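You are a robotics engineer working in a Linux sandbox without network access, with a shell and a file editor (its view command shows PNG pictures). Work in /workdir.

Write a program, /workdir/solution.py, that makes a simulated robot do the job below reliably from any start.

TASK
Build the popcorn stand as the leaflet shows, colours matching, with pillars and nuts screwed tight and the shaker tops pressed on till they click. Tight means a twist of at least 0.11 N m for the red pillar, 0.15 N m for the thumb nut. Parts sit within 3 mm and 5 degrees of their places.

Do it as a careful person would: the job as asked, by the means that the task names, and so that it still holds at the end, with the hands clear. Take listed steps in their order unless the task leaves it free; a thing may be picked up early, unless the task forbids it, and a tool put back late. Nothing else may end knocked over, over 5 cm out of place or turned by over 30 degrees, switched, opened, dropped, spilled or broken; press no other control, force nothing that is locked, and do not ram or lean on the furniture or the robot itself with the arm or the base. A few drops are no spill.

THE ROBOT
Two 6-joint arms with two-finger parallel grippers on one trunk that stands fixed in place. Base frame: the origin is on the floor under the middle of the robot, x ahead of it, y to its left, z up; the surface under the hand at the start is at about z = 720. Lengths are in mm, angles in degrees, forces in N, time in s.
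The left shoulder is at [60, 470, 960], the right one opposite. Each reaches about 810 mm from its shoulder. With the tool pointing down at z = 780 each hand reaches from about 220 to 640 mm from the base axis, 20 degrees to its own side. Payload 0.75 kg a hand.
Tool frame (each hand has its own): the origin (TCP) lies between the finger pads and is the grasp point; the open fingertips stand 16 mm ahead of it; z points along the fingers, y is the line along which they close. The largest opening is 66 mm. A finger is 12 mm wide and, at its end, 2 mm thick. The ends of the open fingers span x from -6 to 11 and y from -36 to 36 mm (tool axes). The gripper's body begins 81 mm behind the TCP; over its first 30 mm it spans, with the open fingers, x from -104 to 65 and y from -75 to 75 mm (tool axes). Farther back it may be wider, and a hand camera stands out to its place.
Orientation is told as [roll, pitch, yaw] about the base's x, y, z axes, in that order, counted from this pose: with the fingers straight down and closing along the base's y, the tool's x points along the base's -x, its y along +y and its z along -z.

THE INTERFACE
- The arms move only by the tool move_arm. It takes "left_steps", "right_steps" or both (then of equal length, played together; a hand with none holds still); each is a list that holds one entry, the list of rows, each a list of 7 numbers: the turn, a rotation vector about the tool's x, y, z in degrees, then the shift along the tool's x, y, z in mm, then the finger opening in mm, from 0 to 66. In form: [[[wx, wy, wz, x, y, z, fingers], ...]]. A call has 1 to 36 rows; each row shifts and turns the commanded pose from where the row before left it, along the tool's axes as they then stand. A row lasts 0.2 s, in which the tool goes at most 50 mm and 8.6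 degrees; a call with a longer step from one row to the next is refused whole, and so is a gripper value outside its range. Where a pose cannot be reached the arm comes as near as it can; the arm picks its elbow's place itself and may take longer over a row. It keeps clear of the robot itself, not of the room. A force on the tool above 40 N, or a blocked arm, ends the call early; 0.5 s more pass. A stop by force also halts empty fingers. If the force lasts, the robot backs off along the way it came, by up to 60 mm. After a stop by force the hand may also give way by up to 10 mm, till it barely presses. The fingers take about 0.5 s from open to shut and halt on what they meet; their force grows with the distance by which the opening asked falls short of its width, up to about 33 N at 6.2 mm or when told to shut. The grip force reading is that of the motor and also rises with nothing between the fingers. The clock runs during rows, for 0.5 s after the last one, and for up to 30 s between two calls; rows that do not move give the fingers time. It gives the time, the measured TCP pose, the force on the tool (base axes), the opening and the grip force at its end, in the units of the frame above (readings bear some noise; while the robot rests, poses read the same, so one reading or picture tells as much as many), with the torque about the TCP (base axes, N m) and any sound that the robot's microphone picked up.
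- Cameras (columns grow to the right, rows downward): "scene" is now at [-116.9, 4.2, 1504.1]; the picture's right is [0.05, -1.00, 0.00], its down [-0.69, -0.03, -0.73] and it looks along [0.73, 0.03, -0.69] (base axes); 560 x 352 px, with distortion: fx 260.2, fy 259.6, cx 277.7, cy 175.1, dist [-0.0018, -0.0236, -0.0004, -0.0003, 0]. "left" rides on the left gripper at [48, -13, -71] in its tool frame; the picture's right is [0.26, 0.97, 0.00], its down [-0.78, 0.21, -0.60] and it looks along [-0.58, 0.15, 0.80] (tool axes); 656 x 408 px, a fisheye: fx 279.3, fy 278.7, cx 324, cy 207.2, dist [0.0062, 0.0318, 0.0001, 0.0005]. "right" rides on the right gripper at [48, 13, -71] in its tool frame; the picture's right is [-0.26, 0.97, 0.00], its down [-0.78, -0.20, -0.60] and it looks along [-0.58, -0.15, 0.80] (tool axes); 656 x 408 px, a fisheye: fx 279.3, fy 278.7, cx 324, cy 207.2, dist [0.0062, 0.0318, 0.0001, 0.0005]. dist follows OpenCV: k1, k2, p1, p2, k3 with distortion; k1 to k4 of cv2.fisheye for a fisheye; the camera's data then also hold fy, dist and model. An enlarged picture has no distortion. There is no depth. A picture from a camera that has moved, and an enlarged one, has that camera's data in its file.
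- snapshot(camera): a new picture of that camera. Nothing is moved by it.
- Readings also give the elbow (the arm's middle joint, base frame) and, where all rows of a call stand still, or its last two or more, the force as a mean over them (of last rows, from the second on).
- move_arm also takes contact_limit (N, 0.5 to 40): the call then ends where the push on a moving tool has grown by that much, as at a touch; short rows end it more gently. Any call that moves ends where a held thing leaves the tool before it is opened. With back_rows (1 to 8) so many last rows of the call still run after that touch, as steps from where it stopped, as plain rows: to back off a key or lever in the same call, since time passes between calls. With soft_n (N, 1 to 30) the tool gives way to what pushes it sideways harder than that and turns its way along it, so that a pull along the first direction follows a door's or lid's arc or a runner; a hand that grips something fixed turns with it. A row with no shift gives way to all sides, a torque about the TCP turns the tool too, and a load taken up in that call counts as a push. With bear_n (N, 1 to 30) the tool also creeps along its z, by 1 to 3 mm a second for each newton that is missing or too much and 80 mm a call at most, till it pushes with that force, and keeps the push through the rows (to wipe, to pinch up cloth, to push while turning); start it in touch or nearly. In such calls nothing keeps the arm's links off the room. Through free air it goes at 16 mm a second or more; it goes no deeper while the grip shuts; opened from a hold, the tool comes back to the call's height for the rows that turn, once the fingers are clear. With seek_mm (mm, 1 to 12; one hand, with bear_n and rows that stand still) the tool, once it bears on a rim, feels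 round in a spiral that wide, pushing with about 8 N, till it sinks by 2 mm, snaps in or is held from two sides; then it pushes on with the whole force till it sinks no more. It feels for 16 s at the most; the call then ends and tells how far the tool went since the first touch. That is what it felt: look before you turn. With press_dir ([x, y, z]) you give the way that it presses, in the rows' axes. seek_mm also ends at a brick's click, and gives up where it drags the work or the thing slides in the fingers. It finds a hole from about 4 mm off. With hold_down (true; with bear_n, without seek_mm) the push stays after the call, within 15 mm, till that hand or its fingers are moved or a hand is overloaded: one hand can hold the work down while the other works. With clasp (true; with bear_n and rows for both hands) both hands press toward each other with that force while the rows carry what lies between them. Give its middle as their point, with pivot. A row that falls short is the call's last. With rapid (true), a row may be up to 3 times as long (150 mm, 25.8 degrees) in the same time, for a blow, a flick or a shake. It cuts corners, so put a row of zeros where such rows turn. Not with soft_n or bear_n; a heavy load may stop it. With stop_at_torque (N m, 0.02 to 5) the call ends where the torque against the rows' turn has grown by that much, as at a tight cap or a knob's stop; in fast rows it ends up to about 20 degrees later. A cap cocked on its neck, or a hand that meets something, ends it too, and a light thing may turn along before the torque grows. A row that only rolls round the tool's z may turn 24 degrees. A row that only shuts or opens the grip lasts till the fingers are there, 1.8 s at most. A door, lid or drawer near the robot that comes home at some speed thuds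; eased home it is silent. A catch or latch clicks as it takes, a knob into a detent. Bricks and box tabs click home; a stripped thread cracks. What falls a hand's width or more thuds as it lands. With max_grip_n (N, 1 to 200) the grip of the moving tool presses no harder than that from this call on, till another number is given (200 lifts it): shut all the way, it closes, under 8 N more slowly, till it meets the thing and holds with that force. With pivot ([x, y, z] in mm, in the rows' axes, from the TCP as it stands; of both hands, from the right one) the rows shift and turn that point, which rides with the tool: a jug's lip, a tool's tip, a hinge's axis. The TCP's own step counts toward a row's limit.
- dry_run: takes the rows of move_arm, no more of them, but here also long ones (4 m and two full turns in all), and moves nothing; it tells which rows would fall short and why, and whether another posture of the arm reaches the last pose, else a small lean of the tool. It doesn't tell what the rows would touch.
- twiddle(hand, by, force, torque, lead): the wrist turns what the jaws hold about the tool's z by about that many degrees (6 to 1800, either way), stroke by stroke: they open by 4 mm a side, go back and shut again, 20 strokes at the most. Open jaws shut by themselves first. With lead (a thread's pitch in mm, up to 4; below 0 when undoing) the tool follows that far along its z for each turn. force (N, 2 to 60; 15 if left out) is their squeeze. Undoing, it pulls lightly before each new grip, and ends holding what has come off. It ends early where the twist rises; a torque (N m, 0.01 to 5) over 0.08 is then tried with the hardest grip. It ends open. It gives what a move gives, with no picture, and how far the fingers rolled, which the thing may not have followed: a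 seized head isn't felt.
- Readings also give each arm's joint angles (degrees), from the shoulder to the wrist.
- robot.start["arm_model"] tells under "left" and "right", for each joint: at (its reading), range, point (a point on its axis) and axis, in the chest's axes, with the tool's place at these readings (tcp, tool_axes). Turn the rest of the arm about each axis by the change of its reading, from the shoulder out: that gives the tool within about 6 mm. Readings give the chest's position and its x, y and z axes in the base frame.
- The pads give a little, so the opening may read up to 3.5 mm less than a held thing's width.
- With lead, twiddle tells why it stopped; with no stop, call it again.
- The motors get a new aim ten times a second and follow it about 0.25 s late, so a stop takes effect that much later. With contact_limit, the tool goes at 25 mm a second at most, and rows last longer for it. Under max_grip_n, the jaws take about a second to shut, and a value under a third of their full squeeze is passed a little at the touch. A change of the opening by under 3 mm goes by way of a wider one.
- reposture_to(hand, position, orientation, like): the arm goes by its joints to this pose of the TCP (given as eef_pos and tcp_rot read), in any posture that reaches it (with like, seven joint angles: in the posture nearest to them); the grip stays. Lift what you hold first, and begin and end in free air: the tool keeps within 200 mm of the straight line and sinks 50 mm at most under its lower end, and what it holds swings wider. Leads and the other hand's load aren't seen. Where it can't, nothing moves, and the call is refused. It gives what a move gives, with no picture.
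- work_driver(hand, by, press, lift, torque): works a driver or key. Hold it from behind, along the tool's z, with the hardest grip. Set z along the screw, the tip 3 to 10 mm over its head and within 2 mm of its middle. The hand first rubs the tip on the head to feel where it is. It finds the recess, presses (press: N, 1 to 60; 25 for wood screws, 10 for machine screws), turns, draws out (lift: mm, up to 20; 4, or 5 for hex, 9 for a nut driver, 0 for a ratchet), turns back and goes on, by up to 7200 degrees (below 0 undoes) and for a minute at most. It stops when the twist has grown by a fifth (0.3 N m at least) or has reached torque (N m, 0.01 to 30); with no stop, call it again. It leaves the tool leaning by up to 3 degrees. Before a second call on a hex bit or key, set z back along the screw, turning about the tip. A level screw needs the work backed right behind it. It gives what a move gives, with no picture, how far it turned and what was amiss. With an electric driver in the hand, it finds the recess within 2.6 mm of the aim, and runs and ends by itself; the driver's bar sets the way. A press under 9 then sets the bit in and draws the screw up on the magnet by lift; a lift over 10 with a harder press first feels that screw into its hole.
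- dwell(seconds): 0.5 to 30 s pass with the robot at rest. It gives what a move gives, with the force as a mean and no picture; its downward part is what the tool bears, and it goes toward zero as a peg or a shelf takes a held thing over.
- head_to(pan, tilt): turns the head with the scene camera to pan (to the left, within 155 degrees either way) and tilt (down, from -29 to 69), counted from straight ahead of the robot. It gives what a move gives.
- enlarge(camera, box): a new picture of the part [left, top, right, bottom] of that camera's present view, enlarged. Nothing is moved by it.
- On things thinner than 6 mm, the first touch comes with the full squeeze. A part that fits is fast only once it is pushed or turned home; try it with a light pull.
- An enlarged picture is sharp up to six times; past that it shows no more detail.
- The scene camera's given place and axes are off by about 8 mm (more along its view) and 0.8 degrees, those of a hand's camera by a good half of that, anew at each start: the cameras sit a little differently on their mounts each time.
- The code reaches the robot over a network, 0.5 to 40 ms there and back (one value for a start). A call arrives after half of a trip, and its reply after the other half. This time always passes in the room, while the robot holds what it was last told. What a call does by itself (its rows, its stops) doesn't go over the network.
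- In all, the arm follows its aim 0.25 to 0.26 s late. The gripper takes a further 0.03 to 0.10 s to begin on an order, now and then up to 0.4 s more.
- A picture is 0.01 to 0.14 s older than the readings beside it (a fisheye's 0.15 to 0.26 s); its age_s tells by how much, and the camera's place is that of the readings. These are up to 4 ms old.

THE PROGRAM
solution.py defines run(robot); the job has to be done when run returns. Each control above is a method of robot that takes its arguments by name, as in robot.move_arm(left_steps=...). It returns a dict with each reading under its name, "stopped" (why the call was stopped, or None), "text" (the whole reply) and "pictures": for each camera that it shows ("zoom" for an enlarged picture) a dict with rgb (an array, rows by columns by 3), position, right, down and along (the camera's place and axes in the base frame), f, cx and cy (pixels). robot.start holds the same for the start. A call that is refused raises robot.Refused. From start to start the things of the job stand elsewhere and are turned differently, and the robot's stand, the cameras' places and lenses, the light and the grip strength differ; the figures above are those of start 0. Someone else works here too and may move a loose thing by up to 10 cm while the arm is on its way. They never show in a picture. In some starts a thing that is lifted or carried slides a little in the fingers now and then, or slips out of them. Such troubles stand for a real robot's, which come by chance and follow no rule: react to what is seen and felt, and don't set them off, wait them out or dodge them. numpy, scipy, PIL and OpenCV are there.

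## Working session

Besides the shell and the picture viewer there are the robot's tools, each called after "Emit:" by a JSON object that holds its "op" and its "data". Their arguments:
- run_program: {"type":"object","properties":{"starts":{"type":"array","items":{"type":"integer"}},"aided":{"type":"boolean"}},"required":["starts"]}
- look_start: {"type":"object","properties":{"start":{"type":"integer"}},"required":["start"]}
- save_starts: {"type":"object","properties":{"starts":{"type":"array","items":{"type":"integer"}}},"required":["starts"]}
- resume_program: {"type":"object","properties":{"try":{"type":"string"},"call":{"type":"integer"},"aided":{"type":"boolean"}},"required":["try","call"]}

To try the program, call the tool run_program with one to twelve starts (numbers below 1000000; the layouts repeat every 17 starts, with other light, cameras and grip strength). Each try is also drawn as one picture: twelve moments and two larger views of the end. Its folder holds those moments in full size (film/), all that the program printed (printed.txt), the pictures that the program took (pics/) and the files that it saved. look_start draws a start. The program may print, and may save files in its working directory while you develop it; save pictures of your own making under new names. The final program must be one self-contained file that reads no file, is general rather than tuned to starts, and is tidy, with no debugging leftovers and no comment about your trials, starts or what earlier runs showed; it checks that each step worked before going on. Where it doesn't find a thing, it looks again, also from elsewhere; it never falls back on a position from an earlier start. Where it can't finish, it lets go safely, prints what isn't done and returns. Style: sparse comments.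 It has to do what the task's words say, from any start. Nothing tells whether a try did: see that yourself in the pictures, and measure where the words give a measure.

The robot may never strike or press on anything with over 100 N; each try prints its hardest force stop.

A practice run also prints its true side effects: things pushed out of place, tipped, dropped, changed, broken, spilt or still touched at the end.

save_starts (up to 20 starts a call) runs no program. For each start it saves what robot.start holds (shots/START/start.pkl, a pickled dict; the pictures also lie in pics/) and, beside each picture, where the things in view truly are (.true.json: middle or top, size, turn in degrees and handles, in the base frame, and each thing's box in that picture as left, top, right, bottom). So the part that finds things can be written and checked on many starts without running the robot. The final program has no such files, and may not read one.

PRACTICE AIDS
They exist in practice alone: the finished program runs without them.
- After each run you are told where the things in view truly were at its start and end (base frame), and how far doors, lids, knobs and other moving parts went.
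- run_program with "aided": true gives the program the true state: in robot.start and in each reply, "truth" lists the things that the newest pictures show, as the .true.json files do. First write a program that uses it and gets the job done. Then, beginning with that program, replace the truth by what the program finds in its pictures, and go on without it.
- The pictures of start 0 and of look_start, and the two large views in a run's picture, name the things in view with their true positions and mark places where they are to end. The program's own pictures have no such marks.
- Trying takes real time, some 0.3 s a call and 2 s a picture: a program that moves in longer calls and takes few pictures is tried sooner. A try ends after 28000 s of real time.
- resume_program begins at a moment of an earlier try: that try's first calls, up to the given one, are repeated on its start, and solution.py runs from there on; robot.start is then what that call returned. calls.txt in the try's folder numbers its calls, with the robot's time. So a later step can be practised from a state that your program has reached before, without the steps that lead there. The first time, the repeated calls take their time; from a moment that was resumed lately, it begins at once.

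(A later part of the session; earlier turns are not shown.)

```bash
cd /workdir; ls; cat src/lab.py
```

```text
fitcam.py
fitkin.py
lay.py
mont.py
pics
rect.py
runs
shots
solution.py
src
start0
t1.py
t2.py
t3.py
v
import numpy as np, pickle, time, cv2
from scipy.spatial.transform import Rotation as Rot
LOG=open('log.txt','w')
def log(*a): print(*a,file=LOG,flush=True)
np.set_printoptions(precision=2,suppress=True,linewidth=220)
R0=np.diag([-1.,1,-1]); Z=np.array([0,0,1.])
def rpy(r,p,y): return Rot.from_euler('xyz',[r,p,y],degrees=True).as_matrix()@R0
def rv(R): return Rot.from_matrix(R).as_rotvec(degrees=True)
def rot(v): return Rot.from_rotvec(v,degrees=True).as_matrix()
UP=np.hypot(59.55,300); UPA=np.degrees(np.arctan2(59.55,300))
def rz(a): a=np.radians(a); c,s=np.cos(a),np.sin(a); return np.array([[c,-s,0],[s,c,0],[0,0,1.]])
def ry(a): a=np.radians(a); c,s=np.cos(a),np.sin(a); return np.array([[c,0,s],[0,1.,0],[-s,0,c]])
SH={'left':np.array([60,470,960.]),'right':np.array([60,-470,960.])}
def fk(side,q):
    R=rz(q[0])@ry(q[1]); p=SH[side]+R@[59.55,0,300]; R=R@ry(q[2]); p=p+R@[0,0,300.]
    R=R@rz(q[3])@ry(q[4])@rz(q[5]); return p+R@[0,0,199.7],R
def jac(side,q):
    p,R=fk(side,q);J=np.zeros((6,6))
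    for j in range(6):
        p1,R1=fk(side,q+np.eye(6)[j]*.01);J[:,j]=np.r_[p1-p,rv(R1@R.T)]/.01
    return J
def ik(side,p,R):
    w=p-199.7*R[:,2]-SH[side]; a1=np.degrees(np.arctan2(w[1],w[0])); r=np.hypot(w[0],w[1]); d=np.linalg.norm(w)
    c=(d*d-UP*UP-300**2)/(2*UP*300)
    b=np.arccos(c); q2=np.degrees(np.arctan2(r,w[2])-np.arctan2(300*np.sin(b),UP+300*c))-UPA; q3=np.degrees(b)+UPA
    M=(rz(a1)@ry(q2+q3)).T@R
    return np.array([a1,q2,q3,np.degrees(np.arctan2(M[1,2],M[0,2])),np.degrees(np.arccos(M[2,2])),np.degrees(np.arctan2(M[2,1],-M[2,0]))])
KNOWN=('stopped','text','t','truth','pictures','chest position','chest axes','head pan, tilt')
class Arm:
    def __init__(s,robot,side,off=np.zeros(6)):
        s.robot=robot; s.side=side; s.off=np.array(off); s.take(robot.start); s.c=s.q.copy(); s.g=66 if s.w>64 else 0
    def take(s,r):
        h=s.side; s.r=r; q=np.array(r[h+'_joint angles'])[[0,1,3,4,5,6]]*([-1,1,1,-1,1,-1] if h=='left' else 1)
        p,R=fk(h,q); J=jac(h,q); W=np.array([10,10,10,25,25,25.])
        e=np.r_[r[h+'_eef_pos']-p,rv(rpy(*r[h+'_tcp_rot'])@R.T)]
        s.q=q+np.linalg.lstsq(np.vstack([J*W[:,None],np.eye(6)*25]),np.r_[e*W,np.zeros(6)],rcond=None)[0]
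        s.p,s.R=fk(h,s.q+s.off); s.J=J
        s.F=np.array(r[h+'_wrist_force']); s.T=np.array(r[h+'_wrist_torque']); s.w=r[h+'_gripper_width']; s.gf=r[h+'_grasp_force']
        s.tau=J[:3].T@s.F*.0573+J[3:].T@s.T
        s.extra={k:v for k,v in r.items() if k not in KNOWN and not k.startswith(('left_','right_')) and 'joints allow' not in k}
    def rows(s,qs):
        out=[]
        for q in qs:
            p0,Ra=fk(s.side,s.c);p1,Rb=fk(s.side,q);s.c=np.array(q)
            out.append([float(x) for x in (*rv(Ra.T@Rb),*(Ra.T@(p1-p0)),s.g)])
        return out
    def play(s,qs,**kw):
        rows=s.rows(qs)
        for i in range(0,len(rows),36):
            s.take(s.robot.move_arm(**{s.side+'_steps':[rows[i:i+36]]},**kw))
            if s.r['stopped']: break
    def raw(s,rows,**kw):
        s.take(s.robot.move_arm(**{s.side+'_steps':[[list(map(float,r))+[s.g] for r in rows]]},**kw))
    def span(s,q1,v=45,w=8):
        ts=np.linspace(0,1,21);P=[fk(s.side,s.c+(q1-s.c)*t) for t in ts]
        n=int(np.ceil(20*max(max(np.linalg.norm(a[0]-b[0])/v,np.linalg.norm(rv(a[1].T@b[1]))/w) for a,b in zip(P,P[1:]))+1e-6))
        return [s.c+(q1-s.c)*i/n for i in range(1,n+1)]
    def qof(s,p,R): return ik(s.side,np.array(p,float),R)-s.off
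    def show(s,tag=''):
        log(tag,'t',s.r['t'],'p',s.p,'z',np.degrees(s.R[:2,2]),'q6 %.0f'%s.q[5],'F',s.F,'T',s.T,'w',s.w,s.gf,s.r['stopped'] or '',s.extra or '')
def proj(c,P):
    d=np.atleast_2d(P)-c['position']; x=d@c['right'];y=d@c['down'];z=d@c['along']
    return np.c_[c['f']*x/z+c['cx'],c['f']*y/z+c['cy']]
DB=np.array([.17,.72,.38,.12,.14,.07])
class Fine(Arm):
    u=np.zeros(6)
    def drive(s,qs,**kw):
        q0=s.q.copy(); s.c=q0+s.u
        s.play(qs,**kw)
        d=s.q-q0; u=np.clip(s.c-s.q,-DB,DB)
        s.u=np.where(abs(d)>.15,np.sign(d)*DB,u)
    def to(s,p,R,v=45,g=None,**kw):
        if g is not None: s.g=g
        q=s.qof(p,R); s.c=s.q+s.u; s.drive(s.span(q+DB*np.clip((q-s.q)/.1,-1,1),v),**kw); s.show('to')
    def line(s,p,R,v=10,g=None,**kw):
        if g is not None: s.g=g
        n=int(np.linalg.norm(p-s.p)/v)+1; w=rv(R@s.R.T)
        qs=[s.q]+[s.qof(s.p+(p-s.p)*t,rot(w*t)@s.R) for t in np.arange(1,n+1)/n]
        s.drive([b+DB*np.clip((b-a)*n/.1,-1,1) for a,b in zip(qs,qs[1:])],**kw); s.show('line')
    def settle(s,p,R,tip=0,tol=.4,ztol=1.,n=8):
        for i in range(n):
            e=np.r_[p+R[:,2]*tip-s.p-s.R[:,2]*tip,rv(R@s.R.T)]
            log('  settle',e,s.u)
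            if np.hypot(*e[:2])<tol and abs(e[2])<ztol and np.linalg.norm(e[3:])<1: return
            J=jac(s.side,s.q+s.off); J[:3]+=np.cross(np.radians(J[3:].T),s.R[:,2]*tip).T
            W=np.array([1/tol,1/tol,1/ztol,1,1,1]);best=None
            for m in range(8):
                js=[j for j in range(3) if m>>j&1]+[3,4,5]
                d=np.zeros(6);d[js]=np.linalg.lstsq(J[:,js]*W[:,None],e*W,rcond=None)[0]
                cost=np.sum(((J@d-e)*W)**2)+.3*len(js)
                if best is None or cost<best[0]: best=(cost,d)
            d=best[1]; mv=abs(d)>.03
            s.drive([s.q+np.where(mv,d*.9+np.sign(d)*DB,s.u*.8)])
    def grip(s,g,**kw):
        s.g=g; s.raw([[0]*6]*2,**kw); s.show('grip')
    def pic(s): return s.robot.snapshot(camera=s.side)['pictures'][s.side]
    def zoom(s,box=(174,0,474,300)): return s.robot.enlarge(camera=s.side,box=list(box))['pictures']['zoom']
    def call(s,name,**kw):
        s.take(getattr(s.robot,name)(**kw)); s.show(name)
def truth(A,*names):
    log('  truth',[(t['name'],t['centre'],t['yaw'],t['tilt']) for t in A.r['truth'] if any(n in t['name'] for n in names)])
def szoom(robot,P,h=48):
    c=robot.snapshot(camera='scene')['pictures']['scene'];u,v=proj(c,P)[0]
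    return robot.enlarge(camera='scene',box=[int(u-h),int(v-h*.625),int(u+h),int(v+h*.625)])['pictures']['zoom']
V=lambda *a:np.array(a,float)
def arms(robot): return Fine(robot,'left',[-.86,.3,-.36,2.06,-.2,0]),Fine(robot,'right',[1.44,.25,.05,-3.72,-.5,-.8])
```

```bash
cd /workdir; cat fitcam.py; cat lay.py; cat rect.py; cat mont.py; cat t3.py; ls runs runs/011_start12 runs/012_start12 shots shots/0
```

```text
import pickle,numpy as np,cv2,sys
from scipy.spatial.transform import Rotation as Rot
from scipy.optimize import least_squares
exec(open('src/base0.py').read().replace("LOG=open('log.txt','w')","LOG=sys.stdout"))
np.set_printoptions(precision=2,suppress=True,linewidth=200)
def project(c,pos,R,P):
    d=(P-pos)@R
    if c.get('model')=='fisheye':
        r=np.hypot(d[...,0],d[...,1])+1e-9; th=np.arctan2(r,d[...,2]); k=c['dist']; t2=th*th
        s=th*(1+t2*(k[0]+t2*(k[1]+t2*(k[2]+t2*k[3]))))/r
    else: s=1/d[...,2]
    return np.stack([c['f']*d[...,0]*s+c['cx'],c.get('fy',c['f'])*d[...,1]*s+c['cy']],-1)
def camR(c):
    M=np.c_[c['right'],c['down'],c['along']];u,_,v=np.linalg.svd(M);return u@v
def rrect(a,b,r,step=4):
    P=[];T=[]
    for k,(sx,sy) in enumerate([(1,1),(-1,1),(-1,-1),(1,-1)]):
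        t=np.radians(k*90+np.linspace(10,80,4)); c=np.array([sx*(a-r),sy*(b-r)])
        P+=list(c+r*np.c_[np.cos(t),np.sin(t)]);T+=list(np.c_[-np.sin(t),np.cos(t)])
    for s in(1,-1):
        for x in np.arange(-a+r,a-r,step): P.append([x,s*b]);T.append([-s,0])
        for y in np.arange(-b+r,b-r,step): P.append([s*a,y]);T.append([0,s])
    return np.array(P),np.array(T)
def circ(c,r,n):
    t=np.linspace(0,2*np.pi,n,endpoint=False);return np.array(c)+r*np.c_[np.cos(t),np.sin(t)],np.c_[-np.sin(t),np.cos(t)]
def base_model(g):
    parts=[rrect(135,g[0],g[1])]+[circ((k*g[2],g[3]),g[4],32) for k in(-1,0,1)]
    P=np.vstack([p for p,t in parts]);T=np.vstack([t for p,t in parts])
    return np.c_[P,0*P[:,0]],np.c_[T,0*P[:,0]]
def feat(c):
    l=np.log(cv2.GaussianBlur(c['rgb'].astype('f4'),(0,0),.7)+8)
    return np.dstack([l.mean(2),2.5*(l[...,0]-l[...,1]),1.5*(l[...,2]-l[...,1])])
def samp(I,uv): 
    sh=uv.shape[:-1]; uv=uv.reshape(sh[0],-1,2).astype('f4'); return cv2.remap(I,uv[...,0],uv[...,1],cv2.INTER_LINEAR).reshape(*sh,-1)
def edges(c,I,M,pos,R,P,T,L):
    uv=project(c,pos,R,P);t=project(c,pos,R,P+T*.1)-uv;t/=np.linalg.norm(t,axis=1)[:,None];n=np.c_[t[:,1],-t[:,0]]
    o=np.arange(-L-1,L+1.01,.5)
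    S=sum(samp(I,uv[:,None]+n[:,None]*o[None,:,None]+t[:,None]*k) for k in(-1.5,0,1.5))/3
    G=np.linalg.norm(S[:,2:]-S[:,:-2],axis=2);o=o[1:-1]
    ok=samp(M,uv[:,None]+n[:,None]*o[None,:,None])[...,0]>.99
    pk=(G[:,1:-1]>=G[:,2:])&(G[:,1:-1]>G[:,:-2])&ok[:,1:-1]
    sc=pk*G[:,1:-1]/(G[:,1:-1]+.03)*np.exp(-.5*(o[1:-1]/L)**2)
    j=sc.argmax(1)+1;i=np.arange(len(P));a,b,d=G[i,j-1],G[i,j],G[i,j+1]
    off=o[j]+.25*np.clip((a-d)/(a-2*b+d-1e-9),-1,1)
    return uv+n*off[:,None],n,sc.max(1)*ok[:,len(o)//2]
def fit(c,M,B,yaw,g):
    I=feat(c);P0,T0=base_model(g);pos=c['position'].copy();R=camR(c)
    P=P0@rz(yaw).T+B;T=T0@rz(yaw).T
    gx=cv2.Sobel(cv2.GaussianBlur(I,(0,0),1.),-1,1,0)/8;gy=cv2.Sobel(cv2.GaussianBlur(I,(0,0),1.),-1,0,1)/8
    J=np.dstack([(gx*gx-gy*gy).sum(2),2*(gx*gy).sum(2)]);J=J/(np.linalg.norm(J,axis=2)[...,None]+.02**2)*M[...,None];J=cv2.GaussianBlur(J,(0,0),1.5)
    uv=project(c,pos,R,P);t=project(c,pos,R,P+T*.1)-uv;a=2*np.arctan2(-t[:,0],t[:,1]);e=np.c_[np.cos(a),np.sin(a)]
    rng=np.random.default_rng(0);mu=np.zeros(6);sd=np.diag([3,3,3,8,8,8.])**2
    for it in range(10):
        X=rng.multivariate_normal(mu,sd,1500 if it<2 else 500);Rs=Rot.from_rotvec(X[:,:3],degrees=True).as_matrix()@R
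        s=(samp(J,project(c,pos+X[:,None,3:],Rs,P[::2]))*e[::2]).sum((1,2));k=np.argsort(-s)[:30];mu=X[k].mean(0);sd=np.cov(X[k].T)*1.3
    x=X[k[0]]
    f=lambda x:(pos+x[3:],Rot.from_rotvec(x[:3],degrees=True).as_matrix()@R)
    for L in(5,3,2,1.5):
        e,n,w=edges(c,I,M,*f(x),P,T,L)
        r=least_squares(lambda x:((project(c,*f(x),P)-e)*n).sum(1)*w,x,loss='cauchy',f_scale=L/6);x=r.x
    return f(x),(e,n,w),np.median(np.abs(r.fun[w>.3])),((np.abs(r.fun)<.4)&(w>.3)).sum()
if __name__=='__main__':
  g=np.array([82.5,12,66,-52.5,20]);allo=[]
  for D in sys.argv[1:]:
    m,data=pickle.load(open(D+'/data.pkl','rb'));out=[];ims=[]
    b=[t for t in data[0][1]['truth'] if 'base' in t['name']][0];B=np.array(b['centre'][:2]+[740.])
    for side in('left','right'):
        mx=np.percentile([cv2.GaussianBlur(c['rgb'],(0,0),1).max(2) for s,r,c in data if s==side][:26],75,axis=0)
        M=cv2.erode((mx>np.percentile(mx,90)*.55).astype('f4'),np.ones((7,7)))
        for s,r,c in data:
            if s!=side: continue
            (pos,R),obs,res,n=fit(c,M,B,b['yaw'],g)
            out.append((side,r,c['position'],camR(c),pos,R,res,n));allo.append((c,pos,R,obs,B,b['yaw']))
            im=c['rgb'].copy();P=base_model(g)[0]@rz(b['yaw']).T+B
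            for u in project(c,pos,R,P): cv2.circle(im,tuple(np.int32(u.round())),1,(0,255,0),-1)
            for u in project(c,c['position'],camR(c),P): cv2.circle(im,tuple(np.int32(u.round())),1,(255,0,255),-1)
            ims.append(im)
    pickle.dump(out,open(D+'/poses.pkl','wb'))
    for o in out[:14]+out[-8:]: print(o[0],qof(o[0],o[1]).round(),'dp',o[4]-o[2],'dR',Rot.from_matrix(o[5]@o[3].T).as_rotvec(degrees=True),round(o[6],2),o[7])
  cv2.imwrite('v/a.png',cv2.resize(np.vstack([np.hstack(ims[:3]),np.hstack(ims[-3:])])[...,::-1],None,fx=.8,fy=.8,interpolation=cv2.INTER_AREA))
  pickle.dump(allo,open('v/allo.pkl','wb'))
import json,sys,glob
for s in map(int,sys.argv[1:]):
    th={}
    for c in ['scene','left','right']:
        for t in json.load(open(f'shots/{s}/pics/000_{c}.true.json'))['things']:
            th[(t['name'],tuple(t['centre']))]=t
    print('---',s,len(th))
    for k in sorted(th):
        t=th[k]; print('  %-27s'%t['name'],[int(x) for x in t['centre']],[int(x) for x in t['size']],int(t['yaw']),t['tilt'],[int(x) for x in t['foot_top_z']],{a:b for a,b in t.items() if a not in('name','centre','size','yaw','tilt','foot_top_z','box')} or '')
import pickle,numpy as np,cv2
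def rect(c,z,x0,x1,y0,y1,res):
    X,Y=np.meshgrid(np.arange(x1,x0,-res),np.arange(y1,y0,-res),indexing='ij')
    d=np.stack([X,Y,0*X+z],-1)-c['position']
    u=c['f']*(d@c['right'])/(d@c['along'])+c['cx'];v=c['f']*(d@c['down'])/(d@c['along'])+c['cy']
    return cv2.remap(c['rgb'],u.astype('f4'),v.astype('f4'),cv2.INTER_CUBIC)
if __name__=='__main__':
    p=pickle.load(open('runs/005_start8/survey.pkl','rb'))
    a=rect(p[2],740,430,650,-160,160,.4); b=rect(p[1],753,490,710,150,470,.4)
    cv2.imwrite('v/a.png',np.hstack([b,a])[...,::-1])
import sys, cv2, numpy as np
# usage: mont.py out cols scale files...
out=sys.argv[1]; cols=int(sys.argv[2]); sc=float(sys.argv[3]); fs=sys.argv[4:]
ims=[cv2.imread(f) for f in fs]
ims=[cv2.resize(i,None,fx=sc,fy=sc,interpolation=cv2.INTER_CUBIC if sc>1 else cv2.INTER_AREA) for i in ims]
h=max(i.shape[0] for i in ims); w=max(i.shape[1] for i in ims)
rows=(len(ims)+cols-1)//cols
M=np.zeros((rows*h,cols*w,3),np.uint8)
for k,i in enumerate(ims):
    y,x=(k//cols)*h,(k%cols)*w
    M[y:y+i.shape[0],x:x+i.shape[1]]=i
    cv2.putText(M,fs[k].split('/')[-1][:-4],(x+3,y+12),0,0.4,(0,255,255),1)
cv2.imwrite(out,M)
from fitkin import *
import types
ns={};exec(open('src/lab.py').read().replace("LOG=open('log.txt','w')","LOG=None"),ns)
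np.set_printoptions(precision=2,suppress=True,linewidth=250)
CR={'left':Rot.from_rotvec([-31.17,-24.02,72.42],degrees=True).as_matrix(),'right':Rot.from_rotvec([-25.65,-33.37,100.78],degrees=True).as_matrix()}
def fk2(side,q,l):
    R=rz(q[0])@ry(q[1]); p=SH[side]+l[:3]+R@[59.55,0,300+l[3]]; R=R@ry(q[2]); p=p+R@[0,0,300.+l[4]]
    R=R@rz(q[3])@ry(q[4])@rz(q[5]); return p+R@[0,0,199.7],R
out=loadD('runs/007_start12');obs=[]
for k,side in enumerate(('left','right')):
    for i in [i for i,o in enumerate(out) if o[0]==side][:26]:
        if out[i][7]>130:
            A=ns['Arm'](types.SimpleNamespace(start=out[i][1]),side);obs.append((k,side,A.q,allo[i]))
def res(x):
    g=x[-9:];P0=base_model(np.array([82.5,12,66,-52.5,20]))[0];n0=len(P0)-96
    P0[:n0,1]*=1+g[4]/82.5;P0[:n0,0]*=1+g[5]/135;P0[n0:]=base_model(np.array([82.5,12,66+g[6],-52.5+g[7],20+g[8]]))[0][n0:]
    P=P0@rz(94+g[3]).T+[445,-16,740]+g[:3];o=[]
    for k,side,q,(c,_,_,(e,n,w),B,yaw) in obs:
        a=x[k*23:k*23+23];p,R=fk2(side,q+a[:6]+a[17:23]*(q-[(2*k-1)*45,30,80,0,50,0])/100,a[12:17])
        o.append(((project(c,p+R@([48.05,(2*k-1)*12.73,-70.95]+a[6:9]),R@Rot.from_rotvec(a[9:12],degrees=True).as_matrix()@CR[side],P)-e)*n).sum(1)[w>.4])
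    return np.r_[np.concatenate(o),x*.1,x[[11,34]]*5]
for name,fa in(('basic',list(range(12))),('links',list(range(12))+[15,16]),('shoulder',list(range(15))),('scale',list(range(12))+list(range(17,23)))):
    free=fa+[23+i for i in fa]+list(range(46,55))
    def f(y):
        x=np.zeros(55);x[free]=y;return res(x)
    r=least_squares(f,np.zeros(len(free)),loss='soft_l1',f_scale=.3,max_nfev=25);n=len(fa)
    print(name,np.median(abs(r.fun)).round(3),round(r.cost,1));print(r.x[:n]);print(r.x[n:2*n]);print(r.x[2*n:])
runs:
002_start1
003_start0
005_start1
005_start15
005_start17
005_start2
005_start3
005_start4
005_start5
005_start7
005_start8
006_start19
006_start2
007_start12
007_start29
008_start12
009_start12
009_start8
010_start12
011_start12
012_start12

runs/011_start12:
calls.txt
d.pkl
film
film.png
log.txt
pics
printed.txt
solution.py

runs/012_start12:
calls.txt
film
film.png
log.txt
pics
printed.txt
solution.py

shots:
0
1
10
11
12
13
14
15
16
17
1700
1705
18
19
2
20
22
3
34
35
39
4
5
6
7
8
9

shots/0:
pics
start.pkl
```

```bash
cd /workdir; python lay.py 0 12; cat shots/0/pics/000_scene.true.json | head -c 1500; cat runs/012_start12/solution.py | tail -40; cat runs/011_start12/solution.py | tail -40
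```

```text
--- 0 16
  blue shaker top             [358, -339, 728] [38, 38, 16] -114 0 [720, 736] 
  blue striped popcorn tub    [726, -474, 744] [58, 58, 85] -147 85 [700, 789] 
  cheese shaker               [477, -412, 762] [38, 38, 66] 116 0 [729, 795] 
  chilli shaker               [466, -326, 762] [38, 38, 66] 165 0 [729, 795] 
  popcorn sign                [658, 295, 775] [130, 4, 92] -90 2 [729, 821] 
  popcorn stand base          [538, 49, 736] [270, 165, 31] 1 0 [720, 751] 
  red pillar                  [351, 369, 751] [25, 25, 62] -157 0 [720, 782] 
  red pillar                  [383, 186, 751] [25, 25, 62] -100 0 [720, 782] 
  red shaker top              [526, -303, 737] [38, 38, 16] -15 0 [729, 745] 
  red striped popcorn tub     [557, -227, 772] [58, 58, 85] 54 0 [729, 814] 
  salt shaker                 [416, -237, 762] [38, 38, 66] -173 0 [729, 795] 
  thumb nut                   [369, -39, 730] [25, 25, 20] 14 0 [720, 740] 
  thumb nut                   [393, 311, 730] [25, 25, 20] 114 0 [720, 740] 
  tub rack                    [558, 295, 749] [266, 92, 8] -90 0 [745, 753] 
  yellow shaker top           [311, -141, 728] [38, 38, 16] -127 0 [720, 736] 
  yellow striped popcorn tub  [655, -281, 772] [58, 58, 85] 4 0 [729, 814] 
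--- 12 16
  blue shaker top             [396, -195, 733] [38, 38, 16] 75 17 [719, 747] 
  blue striped popcorn tub    [777, -424, 763] [58, 58, 85] -16 0 [720, 805] 
  cheese shaker               [605, -351, 762] [38, 38, 66] 120 0 [729, 795] 
  chilli shaker               [480, -235, 762] [38, 38, 66] 17 0 [729, 795] 
  popcorn sign                [658, 295, 775] [130, 4, 92] -90 2 [729, 821] 
  popcorn stand base          [445, -16, 736] [270, 165, 31] 94 0 [720, 751] 
  red pillar                  [398, 464, 751] [25, 25, 62] -27 0 [720, 782] 
  red pillar                  [479, 480, 751] [25, 25, 62] -58 0 [720, 782] 
  red shaker top              [297, -353, 728] [38, 38, 16] -35 0 [720, 736] 
  red striped popcorn tub     [741, -245, 745] [58, 58, 85] -73 84 [711, 779] 
  salt shaker                 [310, -255, 753] [38, 38, 66] -116 0 [720, 786] 
  thumb nut                   [364, 230, 730] [25, 25, 20] 168 0 [720, 740] 
  thumb nut                   [457, 280, 739] [25, 25, 20] 32 0 [729, 749] 
  tub rack                    [558, 295, 749] [266, 92, 8] -90 0 [745, 753] 
  yellow shaker top           [626, -110, 728] [38, 38, 16] -12 0 [720, 736] 
  yellow striped popcorn tub  [582, -223, 772] [58, 58, 85] -117 0 [729, 814] 
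{"time_s": 0.0, "things": [{"name": "popcorn stand base", "centre": [538.0, 49.0, 736.0], "size": [270.0, 165.0, 31.0], "yaw": 1.0, "tilt": 0, "foot_top_z": [720.0, 751.0], "box": [248, 175, 294, 232]}, {"name": "tub rack", "centre": [558.0, 295.0, 749.0], "size": [266.0, 92.0, 8.0], "yaw": -90.0, "tilt": 0, "foot_top_z": [745.0, 753.0], "box": [175, 183, 246, 203]}, {"name": "popcorn sign", "centre": [658.0, 295.0, 775.0], "size": [130.0, 4.0, 92.0], "yaw": -90.0, "tilt": 2, "foot_top_z": [729.0, 821.0], "box": [197, 162, 230, 176]}, {"name": "blue striped popcorn tub", "centre": [726.0, -474.0, 744.0], "size": [58.0, 58.0, 85.0], "yaw": -147.0, "tilt": 85, "foot_top_z": [700.0, 789.0]}, {"name": "salt shaker", "centre": [416.0, -237.0, 762.0], "size": [38.0, 38.0, 66.0], "yaw": -173.0, "tilt": 0, "foot_top_z": [729.0, 795.0], "box": [345, 214, 359, 234]}, {"name": "yellow striped popcorn tub", "centre": [655.0, -281.0, 772.0], "size": [58.0, 58.0, 85.0], "yaw": 4.0, "tilt": 0, "foot_top_z": [729.0, 814.0], "box": [347, 170, 363, 181]}, {"name": "cheese shaker", "centre": [477.0, -412.0, 762.0], "size": [38.0, 38.0, 66.0], "yaw": 116.0, "tilt": 0, "foot_top_z": [729.0, 795.0], "box": [390, 202, 406, 221]}, {"name": "red striped popcorn tub", "centre": [557.0, -227.0, 772.0], "size": [58.0, 58.0, 85.0], "yaw": 54.0, "tilt": 0, "foot_top_z": [729.0, 814.0], "box": [337, 179, 354, 203]}, {"name": "chilli shaker", "centre": [466.0, -326.0, 762.0], "size": [38.0, 38.0, 66.0], "ya            W=np.array([1/tol,1/tol,1/ztol,1,1,1]);best=None
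            for m in range(8):
                js=[j for j in range(3) if m>>j&1]+[3,4,5]
                d=np.zeros(6);d[js]=np.linalg.lstsq(J[:,js]*W[:,None],e*W,rcond=None)[0]
                cost=np.sum(((J@d-e)*W)**2)+.3*len(js)
                if best is None or cost<best[0]: best=(cost,d)
            d=best[1]; mv=abs(d)>.03
            s.drive([s.q+np.where(mv,d*.9+np.sign(d)*DB,s.u*.8)])
    def grip(s,g,**kw):
        s.g=g; s.raw([[0]*6]*2,**kw); s.show('grip')
    def pic(s): return s.robot.snapshot(camera=s.side)['pictures'][s.side]
    def zoom(s,box=(174,0,474,300)): return s.robot.enlarge(camera=s.side,box=list(box))['pictures']['zoom']
    def call(s,name,**kw):
        s.take(getattr(s.robot,name)(**kw)); s.show(name)
def truth(A,*names):
    log('  truth',[(t['name'],t['centre'],t['yaw'],t['tilt']) for t in A.r['truth'] if any(n in t['name'] for n in names)])
def szoom(robot,P,h=48):
    c=robot.snapshot(camera='scene')['pictures']['scene'];u,v=proj(c,P)[0]
    return robot.enlarge(camera='scene',box=[int(u-h),int(v-h*.625),int(u+h),int(v+h*.625)])['pictures']['zoom']
V=lambda *a:np.array(a,float)
def arms(robot): return Fine(robot,'left',[-.86,.3,-.36,2.06,-.2,0]),Fine(robot,'right',[1.44,.25,.05,-3.72,-.5,-.8])
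def run(robot):
    L,R=arms(robot);L.g=0;t0=time.time()
    def tr():
        b=[t for t in L.r['truth'] if 'base' in t['name'] or ('pillar' in t['name'] and t['centre'][1]<300)]
        log('   ',[(t['centre'],t['yaw'],t['tilt']) for t in b],round(time.time()-t0));return b[0]['yaw']
    L.raw([[0]*6]);L.show();y0=tr();done=False
    for k in range(7):
        while L.q[5]<120:
            L.raw([[0,0,20,0,0,20/360]]*(2 if k>1 else min(8,int((168-L.q[5])/20))));L.show('turn')
            if abs(tr()-y0)>6: done=True;break
        if done: break
        L.grip(36);L.raw([[0,0,-(L.q[5]+160)/14,0,0,0]]*14);L.grip(0);tr()
    L.grip(50);tr();L.zoom()
    L.line(L.p+50*Z,L.R)
    for j,st in((3,.06),(4,.06),(0,.04)):
        L.c=L.q.copy();q0=L.q.copy();o=[]
        for i in range(30):
            L.play([L.c+np.eye(6)[j]*st*(1 if i<14 else -1)]);o.append(L.q-q0)
        log(j,np.array(o)[:,j],np.ptp(o,axis=0))
            W=np.array([1/tol,1/tol,1/ztol,1,1,1]);best=None
            for m in range(8):
                js=[j for j in range(3) if m>>j&1]+[3,4,5]
                d=np.zeros(6);d[js]=np.linalg.lstsq(J[:,js]*W[:,None],e*W,rcond=None)[0]
                cost=np.sum(((J@d-e)*W)**2)+.3*len(js)
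                if best is None or cost<best[0]: best=(cost,d)
            d=best[1]; mv=abs(d)>.03
            s.drive([s.q+np.where(mv,d*.9+np.sign(d)*DB,s.u*.8)])
    def grip(s,g,**kw):
        s.g=g; s.raw([[0]*6]*2,**kw); s.show('grip')
    def pic(s): return s.robot.snapshot(camera=s.side)['pictures'][s.side]
    def zoom(s,box=(174,0,474,300)): return s.robot.enlarge(camera=s.side,box=list(box))['pictures']['zoom']
    def call(s,name,**kw):
        s.take(getattr(s.robot,name)(**kw)); s.show(name)
def truth(A,*names):
    log('  truth',[(t['name'],t['centre'],t['yaw'],t['tilt']) for t in A.r['truth'] if any(n in t['name'] for n in names)])
def szoom(robot,P,h=48):
    c=robot.snapshot(camera='scene')['pictures']['scene'];u,v=proj(c,P)[0]
    return robot.enlarge(camera='scene',box=[int(u-h),int(v-h*.625),int(u+h),int(v+h*.625)])['pictures']['zoom']
V=lambda *a:np.array(a,float)
def arms(robot): return Fine(robot,'left',[-.86,.3,-.36,2.06,-.2,0]),Fine(robot,'right',[1.44,.25,.05,-3.72,-.5,-.8])
def run(robot):
    L,R=arms(robot);D=[]
    R.to(V(250,-430,1080),R0);robot.head_to(pan=0,tilt=45)
    L.to(V(398,464,830),R0);D.append((L.q,L.pic(),L.zoom()))
    L.line(V(398,464,790),R0);L.settle(V(398,464,790),R0);D.append((L.q,L.pic(),L.zoom()))
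    L.line(V(398,464,757),R0);L.settle(V(398,464,757),R0)
    L.grip(0);D.append((L.q,L.pic(),L.zoom()));truth(L,'pillar')
    L.line(V(398,464,860),R0,v=25);truth(L,'pillar')
    Rr=rpy(0,0,-45);S=V(416.1,101.2,0)
    L.to(S+850*Z,Rr);D.append((L.q,L.pic(),L.zoom()))
    L.line(S+810*Z,Rr);L.settle(S+810*Z,Rr,37);D.append((L.q,L.pic(),L.zoom()));truth(L,'pillar','base')
    L.line(S+792*Z,Rr,v=4);L.settle(S+792*Z,Rr,37);D.append((L.q,L.pic(),L.zoom()));truth(L,'pillar','base')
    pickle.dump(D,open('d.pkl','wb'))
    for z in(789,786,783,780):
        L.line(S+z*Z,Rr,v=2);truth(L,'pillar','base')
    L.raw([[0]*6]*10,bear_n=5,seek_mm=4);L.show('seek');truth(L,'pillar','base');L.zoom()
    for i in range(3):
        L.call('twiddle',hand='left',by=720,force=20,torque=.2,lead=1);truth(L,'pillar','base');L.zoom()
    szoom(robot,S+760*Z)
```

View /workdir/start0/pics/000_scene.png

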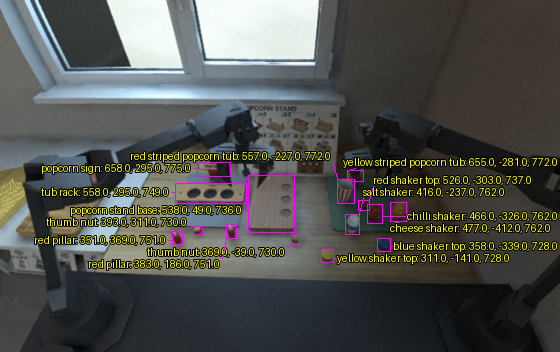

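```bash
cd /workdir; cat > maps.py <<'E'
import json,sys,cv2,numpy as np
def things(s):
    th={}
    for c in ['scene','left','right']:
        for t in json.load(open(f'shots/{s}/pics/000_{c}.true.json'))['things']:
            th[(t['name'],tuple(t['centre']))]=t
    return list(th.values())
def draw(s,k=.36):
    im=np.full((int(620*k),int(1300*k),3),235,np.uint8)
    P=lambda x,y:(int((650-y)*k),int((840-x)*k))
    for sy in(470,-470):
        cv2.circle(im,P(60,sy),int(597*k),(190,190,190),1)
    for t in sorted(things(s),key=lambda t:t['centre'][2]):
        n=t['name'];x,y,z=t['centre'];a,b,h=t['size']
        col=(200,80,0) if 'blue' in n or 'salt' in n else (0,190,220) if 'yellow' in n or 'cheese' in n else (0,0,200) if 'red' in n or 'chilli' in n else (70,110,150)
        if a>100:
            c,sn=np.cos(np.radians(t['yaw'])),np.sin(np.radians(t['yaw']))
            f=lambda u,v:P(x+c*u-sn*v,y+sn*u+c*v)
            cv2.polylines(im,[np.array([f(i*a/2,j*b/2) for i,j in((1,1),(-1,1),(-1,-1),(1,-1))])],True,col,1)
            if 'base' in n:
                for i in(-66,0,66): cv2.circle(im,f(i,-53),int(19*k),col,1)
        else:
            cv2.circle(im,P(x,y),int(a/2*k),col,-1 if 'top' not in n else 2)
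            if t['tilt']>5: cv2.putText(im,str(t['tilt']),P(x,y-25),0,.35,(0,0,0),1)
    cv2.putText(im,'L%d'%s,(3,14),0,.5,(0,0,0),1);cv2.rectangle(im,(0,0),(im.shape[1]-1,im.shape[0]-1),(0,0,0),1)
    return im
if __name__=='__main__':
    I=[draw(s) for s in range(18)]
    cv2.imwrite('v/maps.png',np.vstack([np.hstack(I[i:i+3]) for i in range(0,18,3)]))
E
python maps.py; python - <<'E'
import pickle,cv2
p=pickle.load(open('/workdir/runs/005_start8/survey.pkl','rb'))
cv2.imwrite('/workdir/v/a.png',cv2.resize(p[-1]['rgb'][...,::-1],None,fx=2,fy=2,interpolation=cv2.INTER_CUBIC))
E
```

```text
(no output)
```

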